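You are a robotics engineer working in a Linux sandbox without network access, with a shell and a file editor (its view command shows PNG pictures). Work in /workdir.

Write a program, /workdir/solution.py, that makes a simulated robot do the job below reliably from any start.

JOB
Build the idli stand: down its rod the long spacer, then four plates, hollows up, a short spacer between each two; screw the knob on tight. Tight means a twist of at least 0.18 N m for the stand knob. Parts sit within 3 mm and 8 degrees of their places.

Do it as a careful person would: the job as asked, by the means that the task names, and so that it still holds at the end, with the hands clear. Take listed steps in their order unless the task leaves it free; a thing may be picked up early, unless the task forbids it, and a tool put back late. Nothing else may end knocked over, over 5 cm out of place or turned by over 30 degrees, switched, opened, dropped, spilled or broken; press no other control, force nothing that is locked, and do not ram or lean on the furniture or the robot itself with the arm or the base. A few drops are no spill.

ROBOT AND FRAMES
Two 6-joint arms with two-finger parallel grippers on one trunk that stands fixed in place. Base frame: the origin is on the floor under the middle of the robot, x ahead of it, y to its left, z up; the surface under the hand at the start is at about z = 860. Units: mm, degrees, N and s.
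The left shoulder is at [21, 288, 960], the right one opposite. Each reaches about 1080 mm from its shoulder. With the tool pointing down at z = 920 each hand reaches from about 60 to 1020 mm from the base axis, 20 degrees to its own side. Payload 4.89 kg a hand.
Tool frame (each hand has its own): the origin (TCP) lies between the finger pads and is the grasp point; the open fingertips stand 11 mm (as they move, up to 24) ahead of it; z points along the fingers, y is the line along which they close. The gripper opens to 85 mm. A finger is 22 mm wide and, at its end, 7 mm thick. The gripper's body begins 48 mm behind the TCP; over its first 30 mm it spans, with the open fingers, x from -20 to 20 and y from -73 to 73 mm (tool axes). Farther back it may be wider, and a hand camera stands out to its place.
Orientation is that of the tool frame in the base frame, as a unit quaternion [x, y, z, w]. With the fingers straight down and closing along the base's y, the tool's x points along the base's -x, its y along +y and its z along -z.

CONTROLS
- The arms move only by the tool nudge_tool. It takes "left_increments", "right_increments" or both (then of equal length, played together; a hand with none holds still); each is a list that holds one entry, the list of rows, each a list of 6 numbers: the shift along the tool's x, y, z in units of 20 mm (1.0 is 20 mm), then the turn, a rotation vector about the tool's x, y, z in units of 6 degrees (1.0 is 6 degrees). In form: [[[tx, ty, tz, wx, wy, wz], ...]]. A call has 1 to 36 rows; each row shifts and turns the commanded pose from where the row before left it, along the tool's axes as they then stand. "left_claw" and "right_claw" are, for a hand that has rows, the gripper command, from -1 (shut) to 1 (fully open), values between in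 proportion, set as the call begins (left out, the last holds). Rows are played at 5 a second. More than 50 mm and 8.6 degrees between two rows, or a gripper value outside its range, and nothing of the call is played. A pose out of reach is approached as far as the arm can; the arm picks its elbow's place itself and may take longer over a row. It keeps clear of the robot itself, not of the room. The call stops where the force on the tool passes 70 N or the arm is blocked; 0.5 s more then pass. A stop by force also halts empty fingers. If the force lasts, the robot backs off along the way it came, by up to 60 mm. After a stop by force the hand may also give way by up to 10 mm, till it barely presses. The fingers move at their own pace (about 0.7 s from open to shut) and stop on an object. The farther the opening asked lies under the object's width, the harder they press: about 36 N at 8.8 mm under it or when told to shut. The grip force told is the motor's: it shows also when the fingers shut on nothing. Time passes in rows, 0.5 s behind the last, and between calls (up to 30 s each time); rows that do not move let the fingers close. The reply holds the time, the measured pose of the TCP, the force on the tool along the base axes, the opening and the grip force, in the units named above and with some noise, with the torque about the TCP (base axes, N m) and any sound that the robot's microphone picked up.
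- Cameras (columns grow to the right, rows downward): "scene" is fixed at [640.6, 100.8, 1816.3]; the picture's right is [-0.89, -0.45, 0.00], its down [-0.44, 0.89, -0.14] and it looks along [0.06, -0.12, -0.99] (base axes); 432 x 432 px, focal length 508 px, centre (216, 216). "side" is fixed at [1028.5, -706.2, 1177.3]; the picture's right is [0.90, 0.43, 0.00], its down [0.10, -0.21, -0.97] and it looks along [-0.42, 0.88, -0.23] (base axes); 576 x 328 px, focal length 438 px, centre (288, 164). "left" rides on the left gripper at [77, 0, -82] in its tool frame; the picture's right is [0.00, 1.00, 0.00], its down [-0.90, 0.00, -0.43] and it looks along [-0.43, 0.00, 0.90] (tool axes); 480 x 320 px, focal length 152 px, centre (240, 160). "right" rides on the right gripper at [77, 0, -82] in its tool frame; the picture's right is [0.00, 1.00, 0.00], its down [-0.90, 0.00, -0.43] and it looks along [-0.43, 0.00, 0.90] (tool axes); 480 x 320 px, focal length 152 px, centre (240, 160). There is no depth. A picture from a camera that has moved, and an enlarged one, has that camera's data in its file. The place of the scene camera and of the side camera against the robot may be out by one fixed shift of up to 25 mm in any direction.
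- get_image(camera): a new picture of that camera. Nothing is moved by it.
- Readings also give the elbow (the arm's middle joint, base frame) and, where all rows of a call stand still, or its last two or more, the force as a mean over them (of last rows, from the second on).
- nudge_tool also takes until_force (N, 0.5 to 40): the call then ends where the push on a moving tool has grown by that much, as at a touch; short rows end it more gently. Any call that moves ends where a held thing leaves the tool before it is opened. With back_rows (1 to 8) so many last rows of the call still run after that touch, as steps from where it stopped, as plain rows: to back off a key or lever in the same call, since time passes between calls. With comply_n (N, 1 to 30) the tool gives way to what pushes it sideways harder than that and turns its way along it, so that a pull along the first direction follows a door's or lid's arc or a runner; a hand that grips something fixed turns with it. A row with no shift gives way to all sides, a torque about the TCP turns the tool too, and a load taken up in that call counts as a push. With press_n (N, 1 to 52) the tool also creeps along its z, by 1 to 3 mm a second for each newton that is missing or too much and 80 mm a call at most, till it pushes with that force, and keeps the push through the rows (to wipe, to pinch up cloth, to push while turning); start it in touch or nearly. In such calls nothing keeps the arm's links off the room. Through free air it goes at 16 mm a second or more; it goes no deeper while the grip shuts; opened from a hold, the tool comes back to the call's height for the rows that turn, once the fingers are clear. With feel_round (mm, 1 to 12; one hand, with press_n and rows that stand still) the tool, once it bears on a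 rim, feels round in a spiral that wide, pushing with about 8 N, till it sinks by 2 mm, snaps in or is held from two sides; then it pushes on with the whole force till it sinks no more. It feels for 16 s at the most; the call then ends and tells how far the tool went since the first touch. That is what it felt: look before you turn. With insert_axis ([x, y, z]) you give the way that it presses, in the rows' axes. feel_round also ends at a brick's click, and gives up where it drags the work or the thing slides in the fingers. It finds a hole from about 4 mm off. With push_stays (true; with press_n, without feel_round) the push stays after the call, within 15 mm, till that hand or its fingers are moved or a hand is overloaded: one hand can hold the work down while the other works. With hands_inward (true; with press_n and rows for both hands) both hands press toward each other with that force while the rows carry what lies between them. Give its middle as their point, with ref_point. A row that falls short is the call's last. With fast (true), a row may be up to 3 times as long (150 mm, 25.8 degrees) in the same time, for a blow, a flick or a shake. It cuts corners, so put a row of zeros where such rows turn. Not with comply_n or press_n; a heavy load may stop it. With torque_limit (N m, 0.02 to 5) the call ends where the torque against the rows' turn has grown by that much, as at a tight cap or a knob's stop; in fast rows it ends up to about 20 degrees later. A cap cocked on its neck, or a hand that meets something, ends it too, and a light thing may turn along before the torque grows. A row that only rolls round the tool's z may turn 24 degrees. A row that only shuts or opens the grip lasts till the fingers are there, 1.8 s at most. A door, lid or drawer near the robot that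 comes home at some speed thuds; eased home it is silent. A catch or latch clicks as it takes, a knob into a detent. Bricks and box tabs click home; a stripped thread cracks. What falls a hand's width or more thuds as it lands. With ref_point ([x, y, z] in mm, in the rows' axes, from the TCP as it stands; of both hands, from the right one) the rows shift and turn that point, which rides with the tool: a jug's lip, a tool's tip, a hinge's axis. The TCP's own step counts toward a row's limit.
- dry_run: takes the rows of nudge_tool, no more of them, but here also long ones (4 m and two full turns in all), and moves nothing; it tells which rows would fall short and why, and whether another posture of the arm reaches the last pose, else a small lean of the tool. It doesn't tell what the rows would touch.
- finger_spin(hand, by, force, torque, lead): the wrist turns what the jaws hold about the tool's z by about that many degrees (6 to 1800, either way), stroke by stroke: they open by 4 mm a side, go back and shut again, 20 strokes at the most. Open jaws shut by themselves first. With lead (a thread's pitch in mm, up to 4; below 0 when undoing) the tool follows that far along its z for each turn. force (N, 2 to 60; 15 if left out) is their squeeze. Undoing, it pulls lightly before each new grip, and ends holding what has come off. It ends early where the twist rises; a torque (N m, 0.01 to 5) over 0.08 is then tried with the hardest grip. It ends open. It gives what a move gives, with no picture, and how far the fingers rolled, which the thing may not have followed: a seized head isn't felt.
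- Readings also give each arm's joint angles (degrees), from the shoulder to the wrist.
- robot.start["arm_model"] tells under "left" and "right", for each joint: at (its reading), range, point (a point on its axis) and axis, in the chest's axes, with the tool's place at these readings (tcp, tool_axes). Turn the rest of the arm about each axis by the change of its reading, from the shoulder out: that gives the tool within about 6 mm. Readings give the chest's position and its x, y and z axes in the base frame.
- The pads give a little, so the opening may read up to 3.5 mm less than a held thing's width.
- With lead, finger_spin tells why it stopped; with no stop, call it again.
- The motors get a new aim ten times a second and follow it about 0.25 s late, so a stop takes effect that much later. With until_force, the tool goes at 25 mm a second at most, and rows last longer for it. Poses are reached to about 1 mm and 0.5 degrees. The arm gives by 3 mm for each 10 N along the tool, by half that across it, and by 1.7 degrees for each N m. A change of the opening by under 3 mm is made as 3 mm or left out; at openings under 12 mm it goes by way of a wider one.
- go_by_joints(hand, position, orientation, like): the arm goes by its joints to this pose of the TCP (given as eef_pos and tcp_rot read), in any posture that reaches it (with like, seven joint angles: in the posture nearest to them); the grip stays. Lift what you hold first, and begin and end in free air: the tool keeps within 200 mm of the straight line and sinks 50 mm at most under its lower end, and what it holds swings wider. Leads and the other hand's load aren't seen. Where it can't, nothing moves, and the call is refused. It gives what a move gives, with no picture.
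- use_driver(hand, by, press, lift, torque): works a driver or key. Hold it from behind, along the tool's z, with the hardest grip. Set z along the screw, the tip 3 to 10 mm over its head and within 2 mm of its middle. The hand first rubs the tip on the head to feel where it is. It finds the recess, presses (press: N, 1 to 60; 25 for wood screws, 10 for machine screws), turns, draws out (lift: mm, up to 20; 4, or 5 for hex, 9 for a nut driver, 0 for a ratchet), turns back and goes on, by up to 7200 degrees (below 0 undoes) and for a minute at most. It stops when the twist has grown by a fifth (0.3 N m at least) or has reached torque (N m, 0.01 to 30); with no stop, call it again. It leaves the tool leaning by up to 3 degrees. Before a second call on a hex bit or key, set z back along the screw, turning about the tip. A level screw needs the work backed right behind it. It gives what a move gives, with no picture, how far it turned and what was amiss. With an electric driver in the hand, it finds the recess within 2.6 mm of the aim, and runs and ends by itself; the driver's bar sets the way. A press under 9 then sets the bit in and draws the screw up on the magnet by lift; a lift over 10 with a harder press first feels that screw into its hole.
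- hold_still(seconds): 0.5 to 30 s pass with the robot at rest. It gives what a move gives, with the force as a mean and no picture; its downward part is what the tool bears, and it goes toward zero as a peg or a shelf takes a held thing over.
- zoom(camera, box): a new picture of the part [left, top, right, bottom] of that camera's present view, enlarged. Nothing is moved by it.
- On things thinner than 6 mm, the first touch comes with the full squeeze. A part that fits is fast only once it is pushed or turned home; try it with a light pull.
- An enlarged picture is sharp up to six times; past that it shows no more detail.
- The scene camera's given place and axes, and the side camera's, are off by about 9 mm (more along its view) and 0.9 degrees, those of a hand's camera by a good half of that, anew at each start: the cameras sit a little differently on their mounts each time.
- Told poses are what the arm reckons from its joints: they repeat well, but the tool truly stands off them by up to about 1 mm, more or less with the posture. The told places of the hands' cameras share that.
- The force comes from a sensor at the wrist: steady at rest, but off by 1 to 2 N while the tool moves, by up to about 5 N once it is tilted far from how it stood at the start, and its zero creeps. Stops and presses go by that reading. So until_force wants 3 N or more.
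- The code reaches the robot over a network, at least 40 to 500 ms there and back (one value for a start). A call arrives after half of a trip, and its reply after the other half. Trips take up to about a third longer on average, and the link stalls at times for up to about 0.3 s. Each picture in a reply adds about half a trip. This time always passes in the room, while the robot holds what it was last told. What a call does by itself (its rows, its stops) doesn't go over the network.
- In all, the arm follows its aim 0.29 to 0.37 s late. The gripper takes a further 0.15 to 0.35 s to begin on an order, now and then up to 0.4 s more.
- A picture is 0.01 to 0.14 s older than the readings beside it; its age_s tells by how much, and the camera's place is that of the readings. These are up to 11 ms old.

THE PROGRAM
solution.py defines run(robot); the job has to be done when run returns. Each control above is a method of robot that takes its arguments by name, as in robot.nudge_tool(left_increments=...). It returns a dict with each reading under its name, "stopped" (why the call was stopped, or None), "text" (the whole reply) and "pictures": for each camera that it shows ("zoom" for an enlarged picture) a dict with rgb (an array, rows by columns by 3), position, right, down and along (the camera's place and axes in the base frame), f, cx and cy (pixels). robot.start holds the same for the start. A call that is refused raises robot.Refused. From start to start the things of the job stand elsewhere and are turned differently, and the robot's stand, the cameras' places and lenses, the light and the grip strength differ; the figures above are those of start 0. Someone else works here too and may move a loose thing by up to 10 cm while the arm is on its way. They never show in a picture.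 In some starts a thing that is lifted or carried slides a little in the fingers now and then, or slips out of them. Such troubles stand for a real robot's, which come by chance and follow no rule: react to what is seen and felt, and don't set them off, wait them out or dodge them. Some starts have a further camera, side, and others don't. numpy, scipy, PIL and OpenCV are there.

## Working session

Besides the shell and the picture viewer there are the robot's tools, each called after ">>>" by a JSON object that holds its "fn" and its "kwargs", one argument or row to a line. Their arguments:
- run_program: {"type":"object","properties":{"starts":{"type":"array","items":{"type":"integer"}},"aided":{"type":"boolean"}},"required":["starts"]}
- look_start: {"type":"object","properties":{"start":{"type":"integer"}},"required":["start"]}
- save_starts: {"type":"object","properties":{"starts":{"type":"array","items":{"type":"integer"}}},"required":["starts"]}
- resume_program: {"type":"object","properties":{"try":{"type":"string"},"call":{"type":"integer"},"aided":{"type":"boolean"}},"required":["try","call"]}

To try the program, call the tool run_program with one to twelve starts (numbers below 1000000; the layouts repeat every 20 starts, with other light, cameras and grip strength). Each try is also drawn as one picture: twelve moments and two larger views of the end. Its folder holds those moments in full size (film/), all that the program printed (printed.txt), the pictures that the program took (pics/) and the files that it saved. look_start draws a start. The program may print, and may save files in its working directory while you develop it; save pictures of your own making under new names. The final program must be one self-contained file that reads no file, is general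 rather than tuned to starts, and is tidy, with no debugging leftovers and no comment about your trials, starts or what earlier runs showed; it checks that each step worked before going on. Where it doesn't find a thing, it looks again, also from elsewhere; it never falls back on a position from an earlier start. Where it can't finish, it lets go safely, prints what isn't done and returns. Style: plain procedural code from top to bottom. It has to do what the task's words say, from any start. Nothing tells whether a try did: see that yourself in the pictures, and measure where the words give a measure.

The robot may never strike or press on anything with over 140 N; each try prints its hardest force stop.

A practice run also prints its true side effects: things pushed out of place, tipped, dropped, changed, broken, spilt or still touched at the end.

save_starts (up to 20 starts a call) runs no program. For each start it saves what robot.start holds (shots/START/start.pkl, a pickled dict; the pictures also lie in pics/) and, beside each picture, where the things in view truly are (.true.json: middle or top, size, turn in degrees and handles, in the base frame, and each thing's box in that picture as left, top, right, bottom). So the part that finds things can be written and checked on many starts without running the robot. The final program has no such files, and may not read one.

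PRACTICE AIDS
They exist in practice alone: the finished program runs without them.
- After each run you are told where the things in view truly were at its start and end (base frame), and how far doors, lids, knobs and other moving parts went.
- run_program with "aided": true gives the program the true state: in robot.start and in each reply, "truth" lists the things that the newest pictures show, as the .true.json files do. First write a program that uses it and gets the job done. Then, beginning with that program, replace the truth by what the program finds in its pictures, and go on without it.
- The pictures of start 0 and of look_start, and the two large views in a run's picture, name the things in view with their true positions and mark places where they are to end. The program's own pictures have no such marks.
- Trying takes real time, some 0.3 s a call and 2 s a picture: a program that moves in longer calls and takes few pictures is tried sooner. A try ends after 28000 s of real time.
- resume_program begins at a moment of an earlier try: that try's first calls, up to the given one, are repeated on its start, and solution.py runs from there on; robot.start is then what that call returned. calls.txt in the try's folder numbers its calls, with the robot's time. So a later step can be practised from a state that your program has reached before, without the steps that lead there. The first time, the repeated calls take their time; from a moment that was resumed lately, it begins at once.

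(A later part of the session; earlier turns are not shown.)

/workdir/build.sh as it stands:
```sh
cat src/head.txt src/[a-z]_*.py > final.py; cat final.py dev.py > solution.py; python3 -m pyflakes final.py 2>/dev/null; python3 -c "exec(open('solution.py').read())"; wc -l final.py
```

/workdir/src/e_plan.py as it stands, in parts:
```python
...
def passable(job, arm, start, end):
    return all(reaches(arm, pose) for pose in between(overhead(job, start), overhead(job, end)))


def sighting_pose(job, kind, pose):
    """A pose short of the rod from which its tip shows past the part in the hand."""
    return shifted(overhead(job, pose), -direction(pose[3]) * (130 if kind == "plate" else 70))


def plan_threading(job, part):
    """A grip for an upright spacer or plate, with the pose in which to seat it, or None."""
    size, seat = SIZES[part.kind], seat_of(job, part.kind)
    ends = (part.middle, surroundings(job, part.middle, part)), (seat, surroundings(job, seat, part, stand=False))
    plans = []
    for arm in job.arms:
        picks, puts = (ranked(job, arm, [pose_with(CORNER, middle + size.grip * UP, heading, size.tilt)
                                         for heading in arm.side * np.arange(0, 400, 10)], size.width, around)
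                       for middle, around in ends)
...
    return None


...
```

```bash
cd /workdir && sed -n 850,1243p final.py
```

```text
def sighting_pose(job, kind, pose):
    """A pose short of the rod from which its tip shows past the part in the hand."""
    return shifted(overhead(job, pose), -direction(pose[3]) * (130 if kind == "plate" else 70))


def plan_threading(job, part):
    """A grip for an upright spacer or plate, with the pose in which to seat it, or None."""
    size, seat = SIZES[part.kind], seat_of(job, part.kind)
    ends = (part.middle, surroundings(job, part.middle, part)), (seat, surroundings(job, seat, part, stand=False))
    plans = []
    for arm in job.arms:
        picks, puts = (ranked(job, arm, [pose_with(CORNER, middle + size.grip * UP, heading, size.tilt)
                                         for heading in arm.side * np.arange(0, 400, 10)], size.width, around)
                       for middle, around in ends)
        plans += [(pick, put) for pick, put in product(picks[:6], puts[:6])
                  if passable(job, arm, pick.pose, sighting_pose(job, part.kind, put.pose))]
    return max(plans, key=lambda plan: plan[0].score + plan[1].score, default=None)


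def stroke_range(arm, place):
    """The highest and the lowest heading at which the upright tool can stand at a place, or None."""
    headings = [heading for heading in arm.side * np.arange(-90, 450, 5)
                if reaches(arm, np.r_[place, heading, 0])]
    return (max(headings) - 5, min(headings) + 5) if len(headings) > 20 else None


def screwing_arms(job):
    return [arm for arm in job.arms if stroke_range(arm, job.rod + 95 * UP)]


def plan_screwing(job, part):
    """A grip from above for the upright knob, or None."""
    around, grips = surroundings(job, part.middle, part), []
    for arm in screwing_arms(job):
        poses = [pose_with(KNOB_HOLD, part.middle, heading, 0) for heading in arm.side * np.arange(0, 400, 10)]
        grips += ranked(job, arm, poses, SIZES["knob"].width, around)[:1]
    grip = max(grips, key=lambda grip: grip.score - np.linalg.norm(job.rod - grip.arm.base) / 50, default=None)
    return grip and (grip, None)


def free_spots(job, part):
    """Level, roomy places for setting a part down, the best first."""
    spots = level_grid(job, 40.0, 0.0).reshape(-1, 3)
    spots = spots[(np.abs(off_board(job, spots)) > reach_of(part) + 15) & (spots[:, 0] > job.front + 150)
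                  & (np.abs(apart(spots, job.rod) - 280) < 130)]
    spots[:, 2] = floor_at(job, spots)
    arms = screwing_arms(job) if part.kind == "knob" else job.arms
    scored = []
    for spot in spots:
        columns = surroundings(job, spot, part).firm
        gap = (apart(columns[:, :3], spot) - columns[:, 2]).min(initial=120)
        if gap > reach_of(part) + 25 and min(apart(spot, arm.base) for arm in arms) < 720:
            scored.append((gap - apart(spot, part.middle) / 10, spot))
    return [spot for _, spot in sorted(scored, key=lambda entry: -entry[0])[:12]]


@lru_cache(maxsize=None)
def holding_point(kind, *bounds):
    """Where in the tool frame to hold a part's middle, or None. Each bound is a tilt of the tool, and how far
    the fingers may then reach down from that middle."""
    if kind == "knob":
        return np.array([0.0, 0.0, 18.0])
    if kind == "plate":
        return CORNER - tool_axes(0, bounds[0][0]).T @ UP
    points = np.array([0, 0, 14.0]) + lattice((16, 0, 16), 0.5)
    for tilt, depth in bounds:
        up = tool_axes(0, tilt).T @ UP
        points = points[points @ up - min(up @ CORNER, up @ (CORNER * [-1, 1, 1])) <= depth]
    return points[np.linalg.norm(points - [0, 0, 14], axis=1).argmin()] if len(points) else None


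def handlings(part, heading, tilt):
    """Ways to hold a part with the tool turned so, and to tip it by tilting the tool:
    their merit, the held point, the tool's tilt afterwards, and the part's depth under its middle then."""
    endwise = abs(part.axis @ direction(heading + 90))
    depth = depth_under(part.kind, part.axis)
    first = (tilt, round(depth - 1.5, 1))
    for higher in (0,) if part.kind == "plate" else (0, 3.5) if endwise < 0.9 else (0, 3.5, 7):
        hold = holding_point(part.kind, first) - higher * tool_axes(0, tilt).T @ UP
        yield -2 * higher - 60 * endwise * np.sqrt(1 - min(endwise, 1) ** 2), hold, tilt, depth
    if endwise > 0.12 or part.kind == "plate":
        return
    # Raising the tool's tilt takes as much off the part's lean toward the heading.
    toward = np.degrees(np.arctan2(part.axis @ direction(heading), part.axis[2]))
    goals = {0: 100} | ({180: 100, -180: 100} if part.kind != "knob" else {90: 50, -90: 50} if abs(toward) > 100 else {})
    for goal, merit in goals.items():
        after, depth = np.clip(tilt + toward - goal, -45, 60), depth_under(part.kind, direction(0, goal))
        hold = holding_point(part.kind, first, (round(after), round(depth + 2.5, 1)))
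        if abs(tilt + toward - goal - after) < 6 and hold is not None:
            yield merit, hold, after, depth


def plan_shift(job, part):
    """A grip and a pose for setting a part down on a free spot, upright if one grip allows that, and the spot; or None."""
    around = surroundings(job, part.middle, part)
    bearing = np.degrees(np.arctan2(part.axis[1], part.axis[0]))
    options = []
    for arm, heading in product(job.arms, bearing + 15 * np.arange(-38, 39)):
        slant = np.degrees(np.arccos(np.clip(part.axis @ direction(heading + 90), -1, 1)))
        width = SIZES[part.kind].width
        if part.kind != "plate":
            width = depth_under(part.kind, direction(0, slant)) + depth_under(part.kind, -direction(0, slant))
        for tilt in (45,) if part.kind == "plate" else range(-45, 61, 15):
            if reaches(arm, np.r_[part.middle, heading, tilt]):
                for merit, hold, after, depth in handlings(part, heading, tilt):
                    for grip in ranked(job, arm, [pose_with(hold, part.middle, heading, tilt)], width, around):
                        grip.score += merit - (abs(tilt - 10) + abs(after - 10)) / 20
                        options.append((grip, hold, after, depth))
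    spots = [(spot, surroundings(job, spot, part)) for spot in free_spots(job, part)]
    for grip, hold, after, depth in sorted(options, key=lambda option: -option[0].score)[:40]:
        axis = tool_axes(*grip.pose[3:]).T @ part.axis
        for spot, there in spots:
            poses = [pose_with(hold, spot + (depth + 4) * UP, heading, after)
                     for heading in grip.arm.side * np.arange(30, 170, 15)]
            # A part that will still be lying is easiest to take again with its top toward the robot.
            for put in sorted(ranked(job, grip.arm, poses, grip.width, there),
                              key=lambda put: 15 * tool_axes(*put.pose[3:])[0] @ axis - put.score):
                if passable(job, grip.arm, grip.pose, put.pose):
                    return grip, put, spot
    return None


# ---------------------------------------------------------------- handling the parts

def holds(arm):
    """Whether the part that a hand took is still between its fingers."""
    return arm.load is not None and reading(arm, "opening") > 9


def feel(arm, goal, force=5.0):
    """Goes to a pose slowly and stops at a touch. Returns how far short of it the hand ends."""
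    move(arm, goal, step=5, until_force=force)
    return np.linalg.norm((arm.pose - goal)[:3])


def let_go(job, arm, gap):
    """Opens the fingers round a part and takes the hand away."""
    set_jaws(arm, gap)
    arm.load = None
    feel(arm, shifted(arm.pose, way_in(job, arm.pose)), 10)
    move(arm, overhead(job, arm.pose))


def reach_round(job, part, grip):
    """Checks that a part is still there and brings the open fingers round it. Returns whether they got there."""
    arm, size = grip.arm, SIZES[part.kind]
    hover = shifted(grip.pose, grip.way)
    travel(job, arm, overhead(job, hover))
    set_jaws(arm, grip.gap + 12)
    job.blocked = all(feel(arm, hover, 8) > 5 for _ in range(2))
    picture = close_up(arm, part.middle + (size.half - 3) * part.axis, 55)
    seen = fit_near([picture], size.shape, part.middle, (5, 5, 0), part.axis)
    if job.blocked or seen.fit < 0.55:
        return False
    grip.pose, part.middle = shifted(grip.pose, seen.middle - part.middle), seen.middle
    set_jaws(arm, grip.gap)
    move(arm, shifted(grip.pose, 0.85 * grip.way))
    back = grip.way / np.linalg.norm(grip.way)
    short = feel(arm, grip.pose)
    if short > 1.5:
        move(arm, shifted(arm.pose, 1.5 * back))
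        set_jaws(arm, grip.width + 3)
        short = feel(arm, grip.pose)
    if short > 0.7:
        move(arm, shifted(arm.pose, 0.7 * back))
    job.blocked = short > 6
    return not job.blocked


def pick_up(job, part, grip):
    """Takes a part and lifts it. Returns whether the hand holds it."""
    arm = grip.arm
    job.parts = [other for other in job.parts if other is not part]
    if reach_round(job, part, grip):
        set_jaws(arm, 0)
        grip.pose = arm.pose
        arm.load = SimpleNamespace(kind=part.kind, grip=grip, point=arm.axes.T @ (part.middle - arm.pose[:3]))
    if not holds(arm):
        job.doubt += 2
        let_go(job, arm, max(grip.gap, reading(arm, "opening")))
        return False
    overlap = SIZES["plate"].radius + reach_of(part) + 6 - apart(part.middle + grip.way, job.rod)
    if overlap > 0 and part.middle[2] < top_deck(job)[2] - 20:
        outward = (part.middle + grip.way - job.rod) * [1, 1, 0] / apart(part.middle + grip.way, job.rod)
        grip.way = overlap * outward + (grip.way if grip.way[0] else 4 * UP)
    feel(arm, shifted(grip.pose, grip.way), 10)
    move(arm, overhead(job, arm.pose), CARRY)
    return holds(arm)


def set_down(job, arm, put=None):
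    """Sets what a hand still holds down by touch: as planned, or else back where it was taken."""
    if holds(arm):
        put = put or arm.load.grip
        fly(job, arm, overhead(job, shifted(put.pose, put.way)), CARRY)
        for shift in (put.way, 3 * UP, -8 * UP):
            for _ in range(2):
                if not holds(arm) or feel(arm, shifted(put.pose, shift), 4) < 18:
                    break
        let_go(job, arm, put.gap)
    arm.load = None


def track_down(job, kind, spot):
    """Looks for a part where it should be; if it isn't there, or the hand met something, for everything."""
    if not inspect(job, spot, kind) or job.blocked:
        take_stock(job)


def shift_part(job, part):
    """Sets a part that can't be used as it lies, or else one in its way, on a free spot, turned toward upright."""
    for other in sorted(job.parts, key=lambda other: apart(other.middle, part.middle)):
        plan = plan_shift(job, other) if apart(other.middle, part.middle) < reach_of(other) + 100 else None
        if plan is not None:
            pick, put, spot = plan
            taken = pick_up(job, other, pick)
            set_down(job, put.arm, put)
            track_down(job, other.kind, spot if taken else other.middle)
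            return
    raise GiveUp(f"the {part.kind} lies where no hand can take it")


def in_hand(arm):
    """The mouth of the held part's bore in the tool frame; None if the part is gone or sits askew."""
    if not holds(arm):
        return None
    kind, size = arm.load.kind, SIZES[arm.load.kind]
    place, axes = measured(arm)
    due = place + axes @ arm.load.point
    picture = close_up(arm, due + (size.half - 5) * UP, 50)
    seen = fit_near([picture], size.shape, due, (4, 4, 12))
    if kind == "plate":
        seen = refine([close_up(arm, due, 170)], kind, seen.middle, UP, may_tilt=True)
    if seen.fit < 0.4 or apart(seen.middle, due) > 3 or lean_of(seen) > 3.5:
        return None
    return axes.T @ (seen.middle + size.mouth * seen.axis - place)


def sight_rod(job, arm, poses):
    """Corrects the rod's place by what the hand's own camera sees from some poses. Returns whether it is there."""
    shape, mark = ("hub", top_deck(job)) if arm.load.kind == "knob" else ("rod", job.rod)
    pictures = []
    for pose in poses:
        fly(job, arm, pose, CARRY)
        if not holds(arm):
            return False
        pictures.append(close_up(arm, job.rod, 45))
    seen = fit_near(pictures, shape, mark, (15, 15, 0))
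    job.blocked = seen.fit < 0.5
    if not job.blocked:
        job.rod = job.rod + seen.middle - mark
    return not job.blocked


def lower_on_rod(arm, seat_z):
    """Lowers the hand to a height, and gives way to the side where the part catches. Returns how far short it ends."""
    free = reading(arm, "force")
    for _ in range(10):
        feel(arm, np.r_[arm.pose[:2], seat_z - 7, arm.pose[3:]], 4)
        short = arm.pose[2] - seat_z
        if short < 3.5 or not holds(arm):
            break
        push = (reading(arm, "force") - free)[:2]
        move(arm, shifted(arm.pose, np.r_[0.5 * push / max(np.linalg.norm(push), 0.5), 1.5]))
    return short


def is_seated(job, kind):
    """Whether a part shows on top of the stack, in its place."""
    size, seat = SIZES[kind], seat_of(job, kind)
    pictures = look_round(job, seat + size.half * UP, 60)
    seen = fit_near(pictures, size.shape, seat, (6, 6, 17))
    if seen.fit < 0.5 or not -3.5 < seen.middle[2] - seat[2] < 2.2:
        return False
    job.rod = np.r_[seen.middle[:2], job.rod[2]]
    return True


def thread(job, kind, put):
    """Lowers the spacer or plate in a hand down the rod. Returns whether it has left the hand there."""
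    arm = put.arm
    sighting, sideways = sighting_pose(job, kind, put.pose), 35 * direction(put.pose[3] + 90)
    for _ in range(3):
        mouth = in_hand(arm) if sight_rod(job, arm, [shifted(sighting, sideways), shifted(sighting, -sideways)]) else None
        if mouth is None:
            break
        above = pose_with(mouth, job.rod + 15 * UP, *put.pose[3:])
        fly(job, arm, above, CARRY)
        depth = job.rod[2] - seat_of(job, kind)[2] - SIZES[kind].mouth
        if not holds(arm) or lower_on_rod(arm, above[2] - 15 - depth) < depth - 10 or not holds(arm):
            set_jaws(arm, put.gap)
            arm.load = None
            feel(arm, shifted(arm.pose, -50 * arm.axes[:, 2]), 8)
            return True
    return False


def twist(arm, angle, step, **options):
    """Turns the upright tool clockwise, as seen from above. Returns why it stopped early, or None."""
    count = int(np.ceil(angle / step))
    stopped = play(arm, [[0, 0, 0, 0, 0, angle / count / 6]] * count, **options)
    place, arm.axes = measured(arm)
    heading = np.degrees(np.arctan2(arm.axes[1, 0], arm.axes[0, 0]))
    arm.pose = np.r_[place, arm.pose[3] - (arm.pose[3] - heading + 10) % 360 + 10, 0]
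    return stopped


def regrip(arm, pose):
    """Lets go of the knob on the rod, goes to a pose and shuts the fingers again. Returns the idle torque reading."""
    set_jaws(arm, KNOB_GAP)
    move(arm, shifted(arm.pose, 8 * UP))
    move(arm, shifted(pose, 4 * UP))
    move(arm, pose)
    idle = reading(arm, "wrist_torque")[2]
    set_jaws(arm, 0)
    return idle


def tighten(arm, idle):
    """Turns the seated knob on in small steps. Returns the twist that it took in two steps running.
    The hand presses down so that the foot stays put, about as hard as it can without sliding down the knob."""
    height, press, twists = arm.pose[2], 17.0, [0.0]
    while len(twists) < 45 and min(twists[-2:]) < TIGHT:
        twist(arm, 4, 2, press_n=press, push_stays=True)
        twists.append(abs(reading(arm, "wrist_torque")[2] - idle))
        press = min(press + 0.5, 30)
        if arm.pose[2] < height - 4:
            regrip(arm, np.r_[arm.pose[:2], height, arm.pose[3:]])
            press -= 4
    return np.minimum(twists[1:], twists[:-1]).max()


def screw_on(job, arm):
    """Runs the knob in a hand down the thread and tightens it. Returns whether it has left the hand there."""
    first, last = stroke_range(arm, job.rod + 95 * UP)
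    sightings = [np.r_[job.rod + 95 * UP, heading, 0] for heading in (first - 180, first)]
    mouth = in_hand(arm) if sight_rod(job, arm, sightings) else None
    if mouth is None:
        return False
    seated = pose_with(KNOB_HOLD, seat_of(job, "knob"), first, 0)
    on_tip = job.rod[2] - 3 + mouth[2]
    move(arm, np.r_[seated[:2], on_tip + 15, first, 0], CARRY)
    if not holds(arm) or lower_on_rod(arm, on_tip - 1.5) > 3.5:
        return False
    idle = []
    for _ in range(14):
        stopped = holds(arm) and twist(arm, arm.pose[3] - last, 15, press_n=10, torque_limit=0.12)
        height = np.clip(arm.pose[2] - seated[2], 0, 6)
        idle.append(regrip(arm, shifted(seated, height * UP)))
        if not holds(arm) or stopped and height < 3:
            break
    job.twist = tighten(arm, np.mean(idle)) if holds(arm) else 0.0
    let_go(job, arm, KNOB_GAP)
    return True


def put_on(job, kind):
    """Gets the next part onto the rod, whatever befalls it on the way."""
    job.doubt = 0
    for _ in range(20):
        part = next_part(job, kind)
        plan = None
        if lean_of(part) < 8:
            plan = plan_screwing(job, part) if kind == "knob" else plan_threading(job, part)
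        if plan is None:
            shift_part(job, part)
            continue
        pick, put = plan
        left_there = pick_up(job, part, pick) and (screw_on(job, pick.arm) if kind == "knob" else thread(job, kind, put))
        if left_there and is_seated(job, kind):
            return
        set_down(job, pick.arm)
        track_down(job, kind, part.middle)
        if missing(job, kind) and is_seated(job, kind):
            return
    raise GiveUp(f"the {kind} could not be put on")


def run(robot):
    job = SimpleNamespace(arms=[make_arm(robot, "left"), make_arm(robot, "right")], counter=COUNTER, rod=None,
                          parts=[], done=[], blocked=False, doubt=0, chance=np.random.default_rng(0), twist=0.0)
    try:
        find_board(job)
        for kind in ORDER:
            put_on(job, kind)
            job.done.append(kind)
        if job.twist < TIGHT - 0.07:
            raise GiveUp("the knob could not be turned tight")
        print(f"The stand is built; its knob took a twist of {job.twist:.2f} N m.")
    except (GiveUp, robot.Refused) as trouble:
        print(f"Not finished: {trouble}. Still to be put on: {', '.join(ORDER[len(job.done):]) or 'nothing'}.")
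    for arm in job.arms:
        set_down(job, arm)
        fly(job, arm, arm.rest)
```

```bash
cd /workdir && python3 - <<'E'
s=open('src/e_plan.py').read()
old='''        plans += [(pick, put) for pick, put in product(picks[:6], puts[:6])
                  if passable(job, arm, pick.pose, sighting_pose(job, part.kind, put.pose))]
    return max(plans, key=lambda plan: plan[0].score + plan[1].score, default=None)
'''
new='''        plans += product(picks, puts[:10])
    for pick, put in sorted(plans, key=lambda plan: -plan[0].score - plan[1].score):
        if passable(job, pick.arm, pick.pose, sighting_pose(job, part.kind, put.pose)):
            return pick, put
    return None
'''
assert old in s
open('src/e_plan.py','w').write(s.replace(old,new))
E
sh build.sh; cat t_plan.py; cat t_shift.py; nproc
```

```text
1245 final.py
from ld import *
import copy
J=pickle.load(open('data/jobs.pkl','rb'))
def fresh(s):
    job=copy.deepcopy(J[s]); job.doubt=0; job.chance=np.random.default_rng(0)
    for p in job.parts: p.axis=UP
    return job
def G(g): return None if g is None else '%s %s gap%.0f sc%.1f'%(g.arm.name,np.round(g.pose),g.gap,g.score)
if __name__=='__main__':
  for s in J:
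    job=fresh(s); t=time.time(); out=[]
    for kind in ORDER:
        part=min([p for p in job.parts if p.kind==kind],key=lambda p:apart(p.middle,job.rod))
        plan=plan_screwing(job,part) if kind=='knob' else plan_threading(job,part)
        out.append('%s:%s'%(kind[:5],'NONE' if plan is None else '%s%d/%d(%d)'%(plan[0].arm.name[0],plan[0].pose[3],plan[0].gap-plan[0].width,plan[0].score)))
        job.parts=[p for p in job.parts if p is not part]; job.done.append(kind)
    print(s,' '.join(out),'%.0fs'%(time.time()-t))
from t_plan import *
from multiprocessing import Pool
def scene(seed):
    rng=np.random.default_rng(seed); s=list(J)[seed%8]; job=fresh(s)
    stage=rng.choice([0,2,4,6,8,8]); kind=ORDER[stage]
    for k in ORDER[:stage+1]:
        part=min([p for p in job.parts if p.kind==k],key=lambda p:apart(p.middle,job.rod)); job.parts=[p for p in job.parts if p is not part]
    job.done=ORDER[:stage]
    plates=[p for p in job.parts if p.kind=='plate']
    while True:
        where=rng.choice(['free','free','foot','plate','hollow','top','edge']); h=rng.uniform(0,360); b=rng.uniform(0,360)
        lean=rng.choice([90,90,90,0]) if kind!='knob' else rng.choice([0,67,93,180,150])
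        r=SIZES[kind].radius
        if where=='free': xy=part.middle+rng.normal(size=3)*90
        if where=='foot': b=h+90+rng.normal()*15; xy=job.rod+direction(h)*(48+r+rng.uniform(1,12))
        if where in('plate','hollow') and not plates: continue
        if where=='plate': b=h+90+rng.normal()*15; xy=plates[rng.integers(len(plates))].middle+direction(h)*(69+r+rng.uniform(-2,6))
        if where=='edge': b=90+rng.normal()*10; xy=np.r_[job.board.middle+[-150-r-1,rng.uniform(-250,100)],0]
        z=floor_at(job,xy) if where not in('hollow','top') else 0
        if where=='hollow': c=plates[rng.integers(len(plates))].middle; xy=c+direction(h)*38; z=c[2]-11
        if where=='top':
            if not stacked(job): continue
            c=top_deck(job); xy=c+direction(h)*38; z=c[2]-11
        axis=direction(b,lean)
        p=SimpleNamespace(kind=kind,middle=np.r_[xy[:2],z+depth_under(kind,axis)],axis=axis)
        if where not in('hollow','top'):
            if apart(p.middle,job.rod)<48+r or any(apart(p.middle,o.middle)<reach_of(o)+r-2 for o in job.parts): continue
            if (apart(job.clutter[:,:3],p.middle)<25).any() or p.middle[0]<job.front+10: continue
        job.parts.append(p); return s,job,p,where
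def trial(seed):
    s,job,p,where=scene(seed); t=time.time(); out='%d s%d st%d %s %s lean%d %s r%.0f:'%(seed,s,len(job.done),p.kind,where,lean_of(p),np.round(p.middle),apart(p.middle,job.rod))
    for n in range(5):
        plan=None
        if lean_of(p)<8: plan=plan_screwing(job,p) if p.kind=='knob' else plan_threading(job,p)
        if plan: return out+' OK%d %.0fs'%(n,time.time()-t)
        for o in sorted(job.parts,key=lambda o:apart(o.middle,p.middle)):
            plan=plan_shift(job,o) if apart(o.middle,p.middle)<reach_of(o)+100 else None
            if plan: break
        if plan is None: return out+' FAIL'
        g,put,spot=plan
        R=tool_axes(*put.pose[3:])@tool_axes(*g.pose[3:]).T
        o.axis=R@o.axis
        if 'spacer' in o.kind and o.axis[2]<0: o.axis=-o.axis
        if lean_of(o)<8: o.axis=UP
        elif lean_of(o)<120 : o.axis=direction(np.degrees(np.arctan2(o.axis[1],o.axis[0])),90 if o.kind!='knob' else 93 if lean_of(o)>80 else 67)
        o.middle=spot+depth_under(o.kind,o.axis)*UP
        out+=' [%s %s h%d t%d>%d w%d g%d]'%('self' if o is p else o.kind,g.arm.name[0],g.pose[3],g.pose[4],put.pose[4],g.width,g.gap-g.width)
    return out+' LOOP'
if __name__=='__main__':
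    with Pool(os.cpu_count()) as P:
        for r in P.imap(trial,range(int(sys.argv[1]),int(sys.argv[2]))): print(r,flush=True)
2
```

```bash
cd /workdir && OMP_NUM_THREADS=1 python3 t_plan.py && OMP_NUM_THREADS=1 timeout 550 python3 t_shift.py 0 60
```

```text
41 long :r60/13(36) plate:l-60/13(36) short:r40/13(35) plate:r60/13(36) short:r40/13(36) plate:l-30/13(15) short:r30/13(29) plate:r320/13(26) knob:NONE 1s
43 long :r50/13(35) plate:r60/13(36) short:r70/13(34) plate:r60/13(36) short:r40/13(32) plate:l-90/13(31) short:l-60/13(36) plate:l-20/13(35) knob:NONE 1s
51 long :r40/13(34) plate:l-60/13(36) short:r70/13(34) plate:l-60/13(36) short:r40/13(32) plate:r320/13(26) short:l-60/13(36) plate:l-20/13(28) knob:NONE 1s
40 long :r50/13(36) plate:r60/13(36) short:r70/13(33) plate:r60/13(36) short:r70/13(36) plate:r320/13(26) short:l-60/13(36) plate:l-30/13(20) knob:NONE 1s
44 long :r60/13(36) plate:r60/13(36) short:r80/13(36) plate:r60/13(36) short:r40/13(36) plate:l-90/13(36) short:r30/13(35) plate:r100/13(35) knob:l-60/13(36) 1s
58 long :r50/13(25) plate:l-60/13(36) short:r60/13(32) plate:l-70/13(35) short:r50/13(29) plate:r340/13(26) short:l-60/13(36) plate:l-20/13(35) knob:NONE 1s
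52 long :r60/13(36) plate:r60/13(36) short:r80/13(36) plate:r60/13(36) short:r80/13(36) plate:r90/13(34) short:r60/13(36) plate:l-90/13(33) knob:r60/13(36) 1s
54 long :r50/13(30) plate:l-60/13(36) short:r60/13(32) plate:l-60/13(36) short:r40/13(31) plate:l-90/13(31) short:l-60/13(36) plate:l-20/13(27) knob:l-60/13(36) 1s
0 s41 st8 knob free lean93 [ 840. -226.  874.] r290: [self r h148 t0>0 w28 g13] [self r h59 t45>-45 w28 g13] OK2 2s
1 s43 st4 short spacer free lean0 [691. -47. 875.] r147: OK0 0s
2 s51 st8 knob free lean93 [929. -52. 882.] r234: [self r h203 t-30>-30 w28 g13] [self r h165 t-30>60 w28 g13] OK2 1s
3 s40 st8 knob free lean150 [ 689. -221.  876.] r278: [self r h108 t15>-45 w28 g13] [self r h74 t45>-45 w28 g13] OK2 2s
4 s44 st8 knob edge lean150 [ 508. -117.  877.] r148: [self l h-106 t0>0 w28 g13] [self l h-75 t15>-45 w28 g13] [self r h60 t-30>60 w28 g13] OK3 3s
5 s58 st8 knob top lean180 [ 763.  164. 1004.] r38: [self l h-69 t0>0 w28 g13] [self l h-62 t45>-45 w28 g13] [self l h-89 t45>-45 w28 g13] OK3 3s
6 s52 st4 short spacer plate lean90 [755. 242. 876.] r264: [self l h-75 t-30>-30 w14 g12] [self r h165 t-45>45 w15 g12] OK2 2s
7 s54 st8 knob free lean150 [ 755. -175.  876.] r329: [self r h134 t15>-45 w28 g13] [self l h-120 t-30>60 w28 g13] OK2 2s
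8 s41 st8 knob foot lean180 [818.  45. 882.] r68: FAIL
9 s43 st4 short spacer edge lean90 [613. 170. 868.] r112: [self l h-168 t-30>-30 w14 g12] [self l h-165 t-45>45 w15 g13] OK2 2s
10 s51 st8 knob edge lean93 [ 659. -103.  874.] r222: [self r h87 t0>0 w28 g13] [self r h165 t-30>60 w28 g13] OK2 2s
11 s40 st0 long spacer free lean90 [748. -88. 876.] r138: [self r h36 t45>-45 w15 g13] OK1 1s
12 s44 st6 short spacer free lean90 [ 729. -318.  868.] r343: [self r h68 t-45>45 w15 g13] OK1 1s
13 s58 st8 knob edge lean150 [658. 280. 877.] r122: [self l h-256 t-15>45 w28 g13] [self l h-165 t-30>60 w28 g13] OK2 2s
14 s52 st0 long spacer edge lean90 [565. -86. 868.] r121: [self l h-174 t15>15 w26 g12] [self l h-165 t-45>45 w15 g13] OK2 2s
15 s54 st8 knob top lean0 [ 707.  112. 1003.] r38: OK0 0s
16 s41 st6 short spacer plate lean90 [832. -93. 876.] r165: [self r h167 t-30>-30 w17 g13] [self l h-165 t-45>45 w15 g13] OK2 2s
17 s43 st8 knob top lean180 [ 720.  132. 1003.] r38: [self l h-114 t0>0 w28 g13] [self r h65 t45>-45 w28 g13] [self l h-29 t15>15 w28 g13] [self l h-165 t-30>60 w28 g13] OK4 3s
18 s51 st8 knob foot lean67 [735.  31. 881.] r70: [self r h63 t45>45 w33 g13] [self l h-60 t30>-37 w28 g13] OK2 2s
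19 s40 st6 short spacer foot lean0 [808.  21. 875.] r65: FAIL
20 s44 st8 knob free lean67 [ 507. -186.  874.] r208: [self r h43 t15>15 w28 g6] [self r h165 t-45>22 w28 g13] OK2 2s
21 s58 st2 short spacer top lean90 [720. 176. 907.] r38: [self r h75 t15>15 w15 g6] [self r h59 t45>-45 w15 g13] OK2 2s
22 s52 st8 knob foot lean67 [673.  71. 882.] r74: [self l h-71 t60>60 w32 g13] [self l h-179 t-45>22 w28 g13] OK2 2s
23 s54 st0 long spacer hollow lean90 [676. 295. 877.] r147: [self l h-133 t15>15 w15 g6] [self l h-30 t-30>60 w15 g13] OK2 2s
24 s41 st4 short spacer foot lean90 [698.  86. 876.] r63: FAIL
25 s43 st6 short spacer free lean90 [674. -22. 876.] r124: [self l h-102 t-30>60 w15 g13] OK1 1s
26 s51 st8 knob free lean0 [ 801. -252.  874.] r355: [self r h90 t-45>-45 w28 g13] OK1 1s
27 s40 st0 long spacer hollow lean90 [886. -91. 877.] r196: [self r h43 t15>15 w15 g6] [self r h164 t-45>45 w15 g13] OK2 2s
28 s44 st6 short spacer top lean0 [628. -25. 966.] r38: [self l h-45 t45>45 w15 g13] OK1 2s
29 s58 st8 knob free lean180 [772. -55. 882.] r256: [self r h126 t-45>45 w28 g13] [self r h150 t-30>60 w28 g13] OK2 2s
30 s52 st0 long spacer hollow lean90 [829.  25. 877.] r181: [self l h-36 t45>45 w15 g13] [self l h-45 t45>-45 w15 g13] OK2 2s
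31 s54 st6 short spacer edge lean90 [614. -86. 868.] r250: [self l h-172 t-30>-30 w14 g13] [self l h-165 t-45>45 w15 g13] OK2 2s
32 s41 st8 knob free lean67 [ 696. -327.  873.] r381: [self r h135 t-45>22 w28 g13] OK1 1s
33 s43 st8 knob free lean150 [692. -45. 884.] r145: [self r h129 t0>60 w28 g13] [self r h165 t-30>60 w28 g13] OK2 2s
34 s51 st0 long spacer free lean90 [832.  -9. 875.] r136: [self l h-92 t45>-45 w15 g13] OK1 1s
35 s40 st0 long spacer foot lean90 [695.  65. 876.] r57: [self l h-173 t-30>-30 w26 g13] [self l h-74 t-45>45 w15 g13] OK2 2s
36 s44 st4 short spacer free lean0 [ 666. -137.  875.] r152: OK0 0s
37 s58 st0 long spacer hollow lean0 [880. 342. 882.] r193: OK0 0s
38 s52 st2 short spacer plate lean90 [800. 251. 876.] r292: [self l h-86 t-30>-30 w14 g12] [self l h-164 t-45>45 w15 g13] OK2 2s
39 s54 st8 knob free lean93 [ 519. -263.  874.] r450: [self r h95 t45>-45 w28 g13] OK1 1s
40 s41 st6 short spacer top lean90 [737.  14. 967.] r38: [self r h69 t15>15 w14 g13] [self r h75 t-30>60 w15 g13] OK2 2s
41 s43 st6 short spacer edge lean90 [613. -28. 868.] r154: [self r h166 t-30>-30 w14 g12] [self l h-105 t-45>45 w15 g13] OK2 2s
42 s51 st0 long spacer hollow lean90 [932. -53. 876.] r237: [self r h171 t-30>-30 w15 g6] [self l h-150 t-45>45 w15 g12] OK2 2s
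43 s40 st6 short spacer hollow lean90 [943. 239. 878.] r271: [self l h-172 t-45>-45 w15 g13] [self l h-75 t-30>60 w15 g13] OK2 2s
44 s44 st8 knob free lean0 [544. -90. 882.] r106: [self r h60 t45>45 w28 g13] OK1 1s
45 s58 st8 knob top lean93 [ 712.  197. 1004.] r38: [self l h-169 t0>0 w28 g13] [self l h-75 t-30>60 w28 g13] OK2 1s
46 s52 st6 short spacer edge lean90 [ 565. -220.  868.] r236: [self r h168 t30>30 w14 g12] [self r h75 t45>-45 w15 g13] OK2 2s
47 s54 st0 long spacer free lean0 [679.  53. 881.] r99: OK0 0s
48 s41 st0 long spacer foot lean90 [695.  12. 876.] r66: [self l h-53 t45>-45 w15 g6] OK1 1s
49 s43 st0 long spacer foot lean90 [652.  68. 876.] r57: [self l h-144 t-30>-30 w26 g13] [self l h-75 t-30>60 w15 g13] OK2 2s
50 s51 st8 knob top lean67 [ 769.   66. 1002.] r38: [self l h-72 t0>0 w31 g13] [self l h-165 t-45>22 w28 g13] OK2 2s
51 s40 st4 short spacer edge lean90 [ 666. -124.  868.] r194: [self r h176 t15>15 w14 g12] [self r h74 t-45>45 w15 g13] OK2 2s
52 s44 st8 knob free lean150 [ 485. -244.  877.] r270: [self r h168 t15>-45 w28 g13] [self r h225 t-30>60 w28 g13] OK2 2s
53 s58 st8 knob free lean93 [664.  11. 875.] r207: [self l h-60 t0>0 w28 g13] [self l h-45 t45>-45 w28 g13] OK2 2s
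54 s52 st2 short spacer free lean0 [569.  27. 867.] r86: [self l h-180 t-45>-45 w15 g13] OK1 1s
55 s54 st8 knob top lean180 [ 726.  122. 1003.] r38: [self l h-56 t0>0 w28 g13] [self l h-65 t45>-45 w28 g13] [self l h-90 t45>-45 w28 g13] OK3 3s
56 s41 st4 short spacer top lean90 [788.  54. 937.] r38: [self l h-96 t30>30 w14 g13] [self r h104 t45>-45 w15 g13] OK2 2s
57 s43 st0 long spacer hollow lean0 [812. 107. 882.] r113: OK0 0s
58 s51 st6 short spacer foot lean90 [792.  59. 875.] r59: FAIL
59 s40 st8 knob foot lean150 [775. 110. 884.] r65: [self l h-114 t45>45 w32 g13] [self l h-165 t-45>15 w28 g13] [self l h-165 t-30>60 w28 g13] OK3 2s
```

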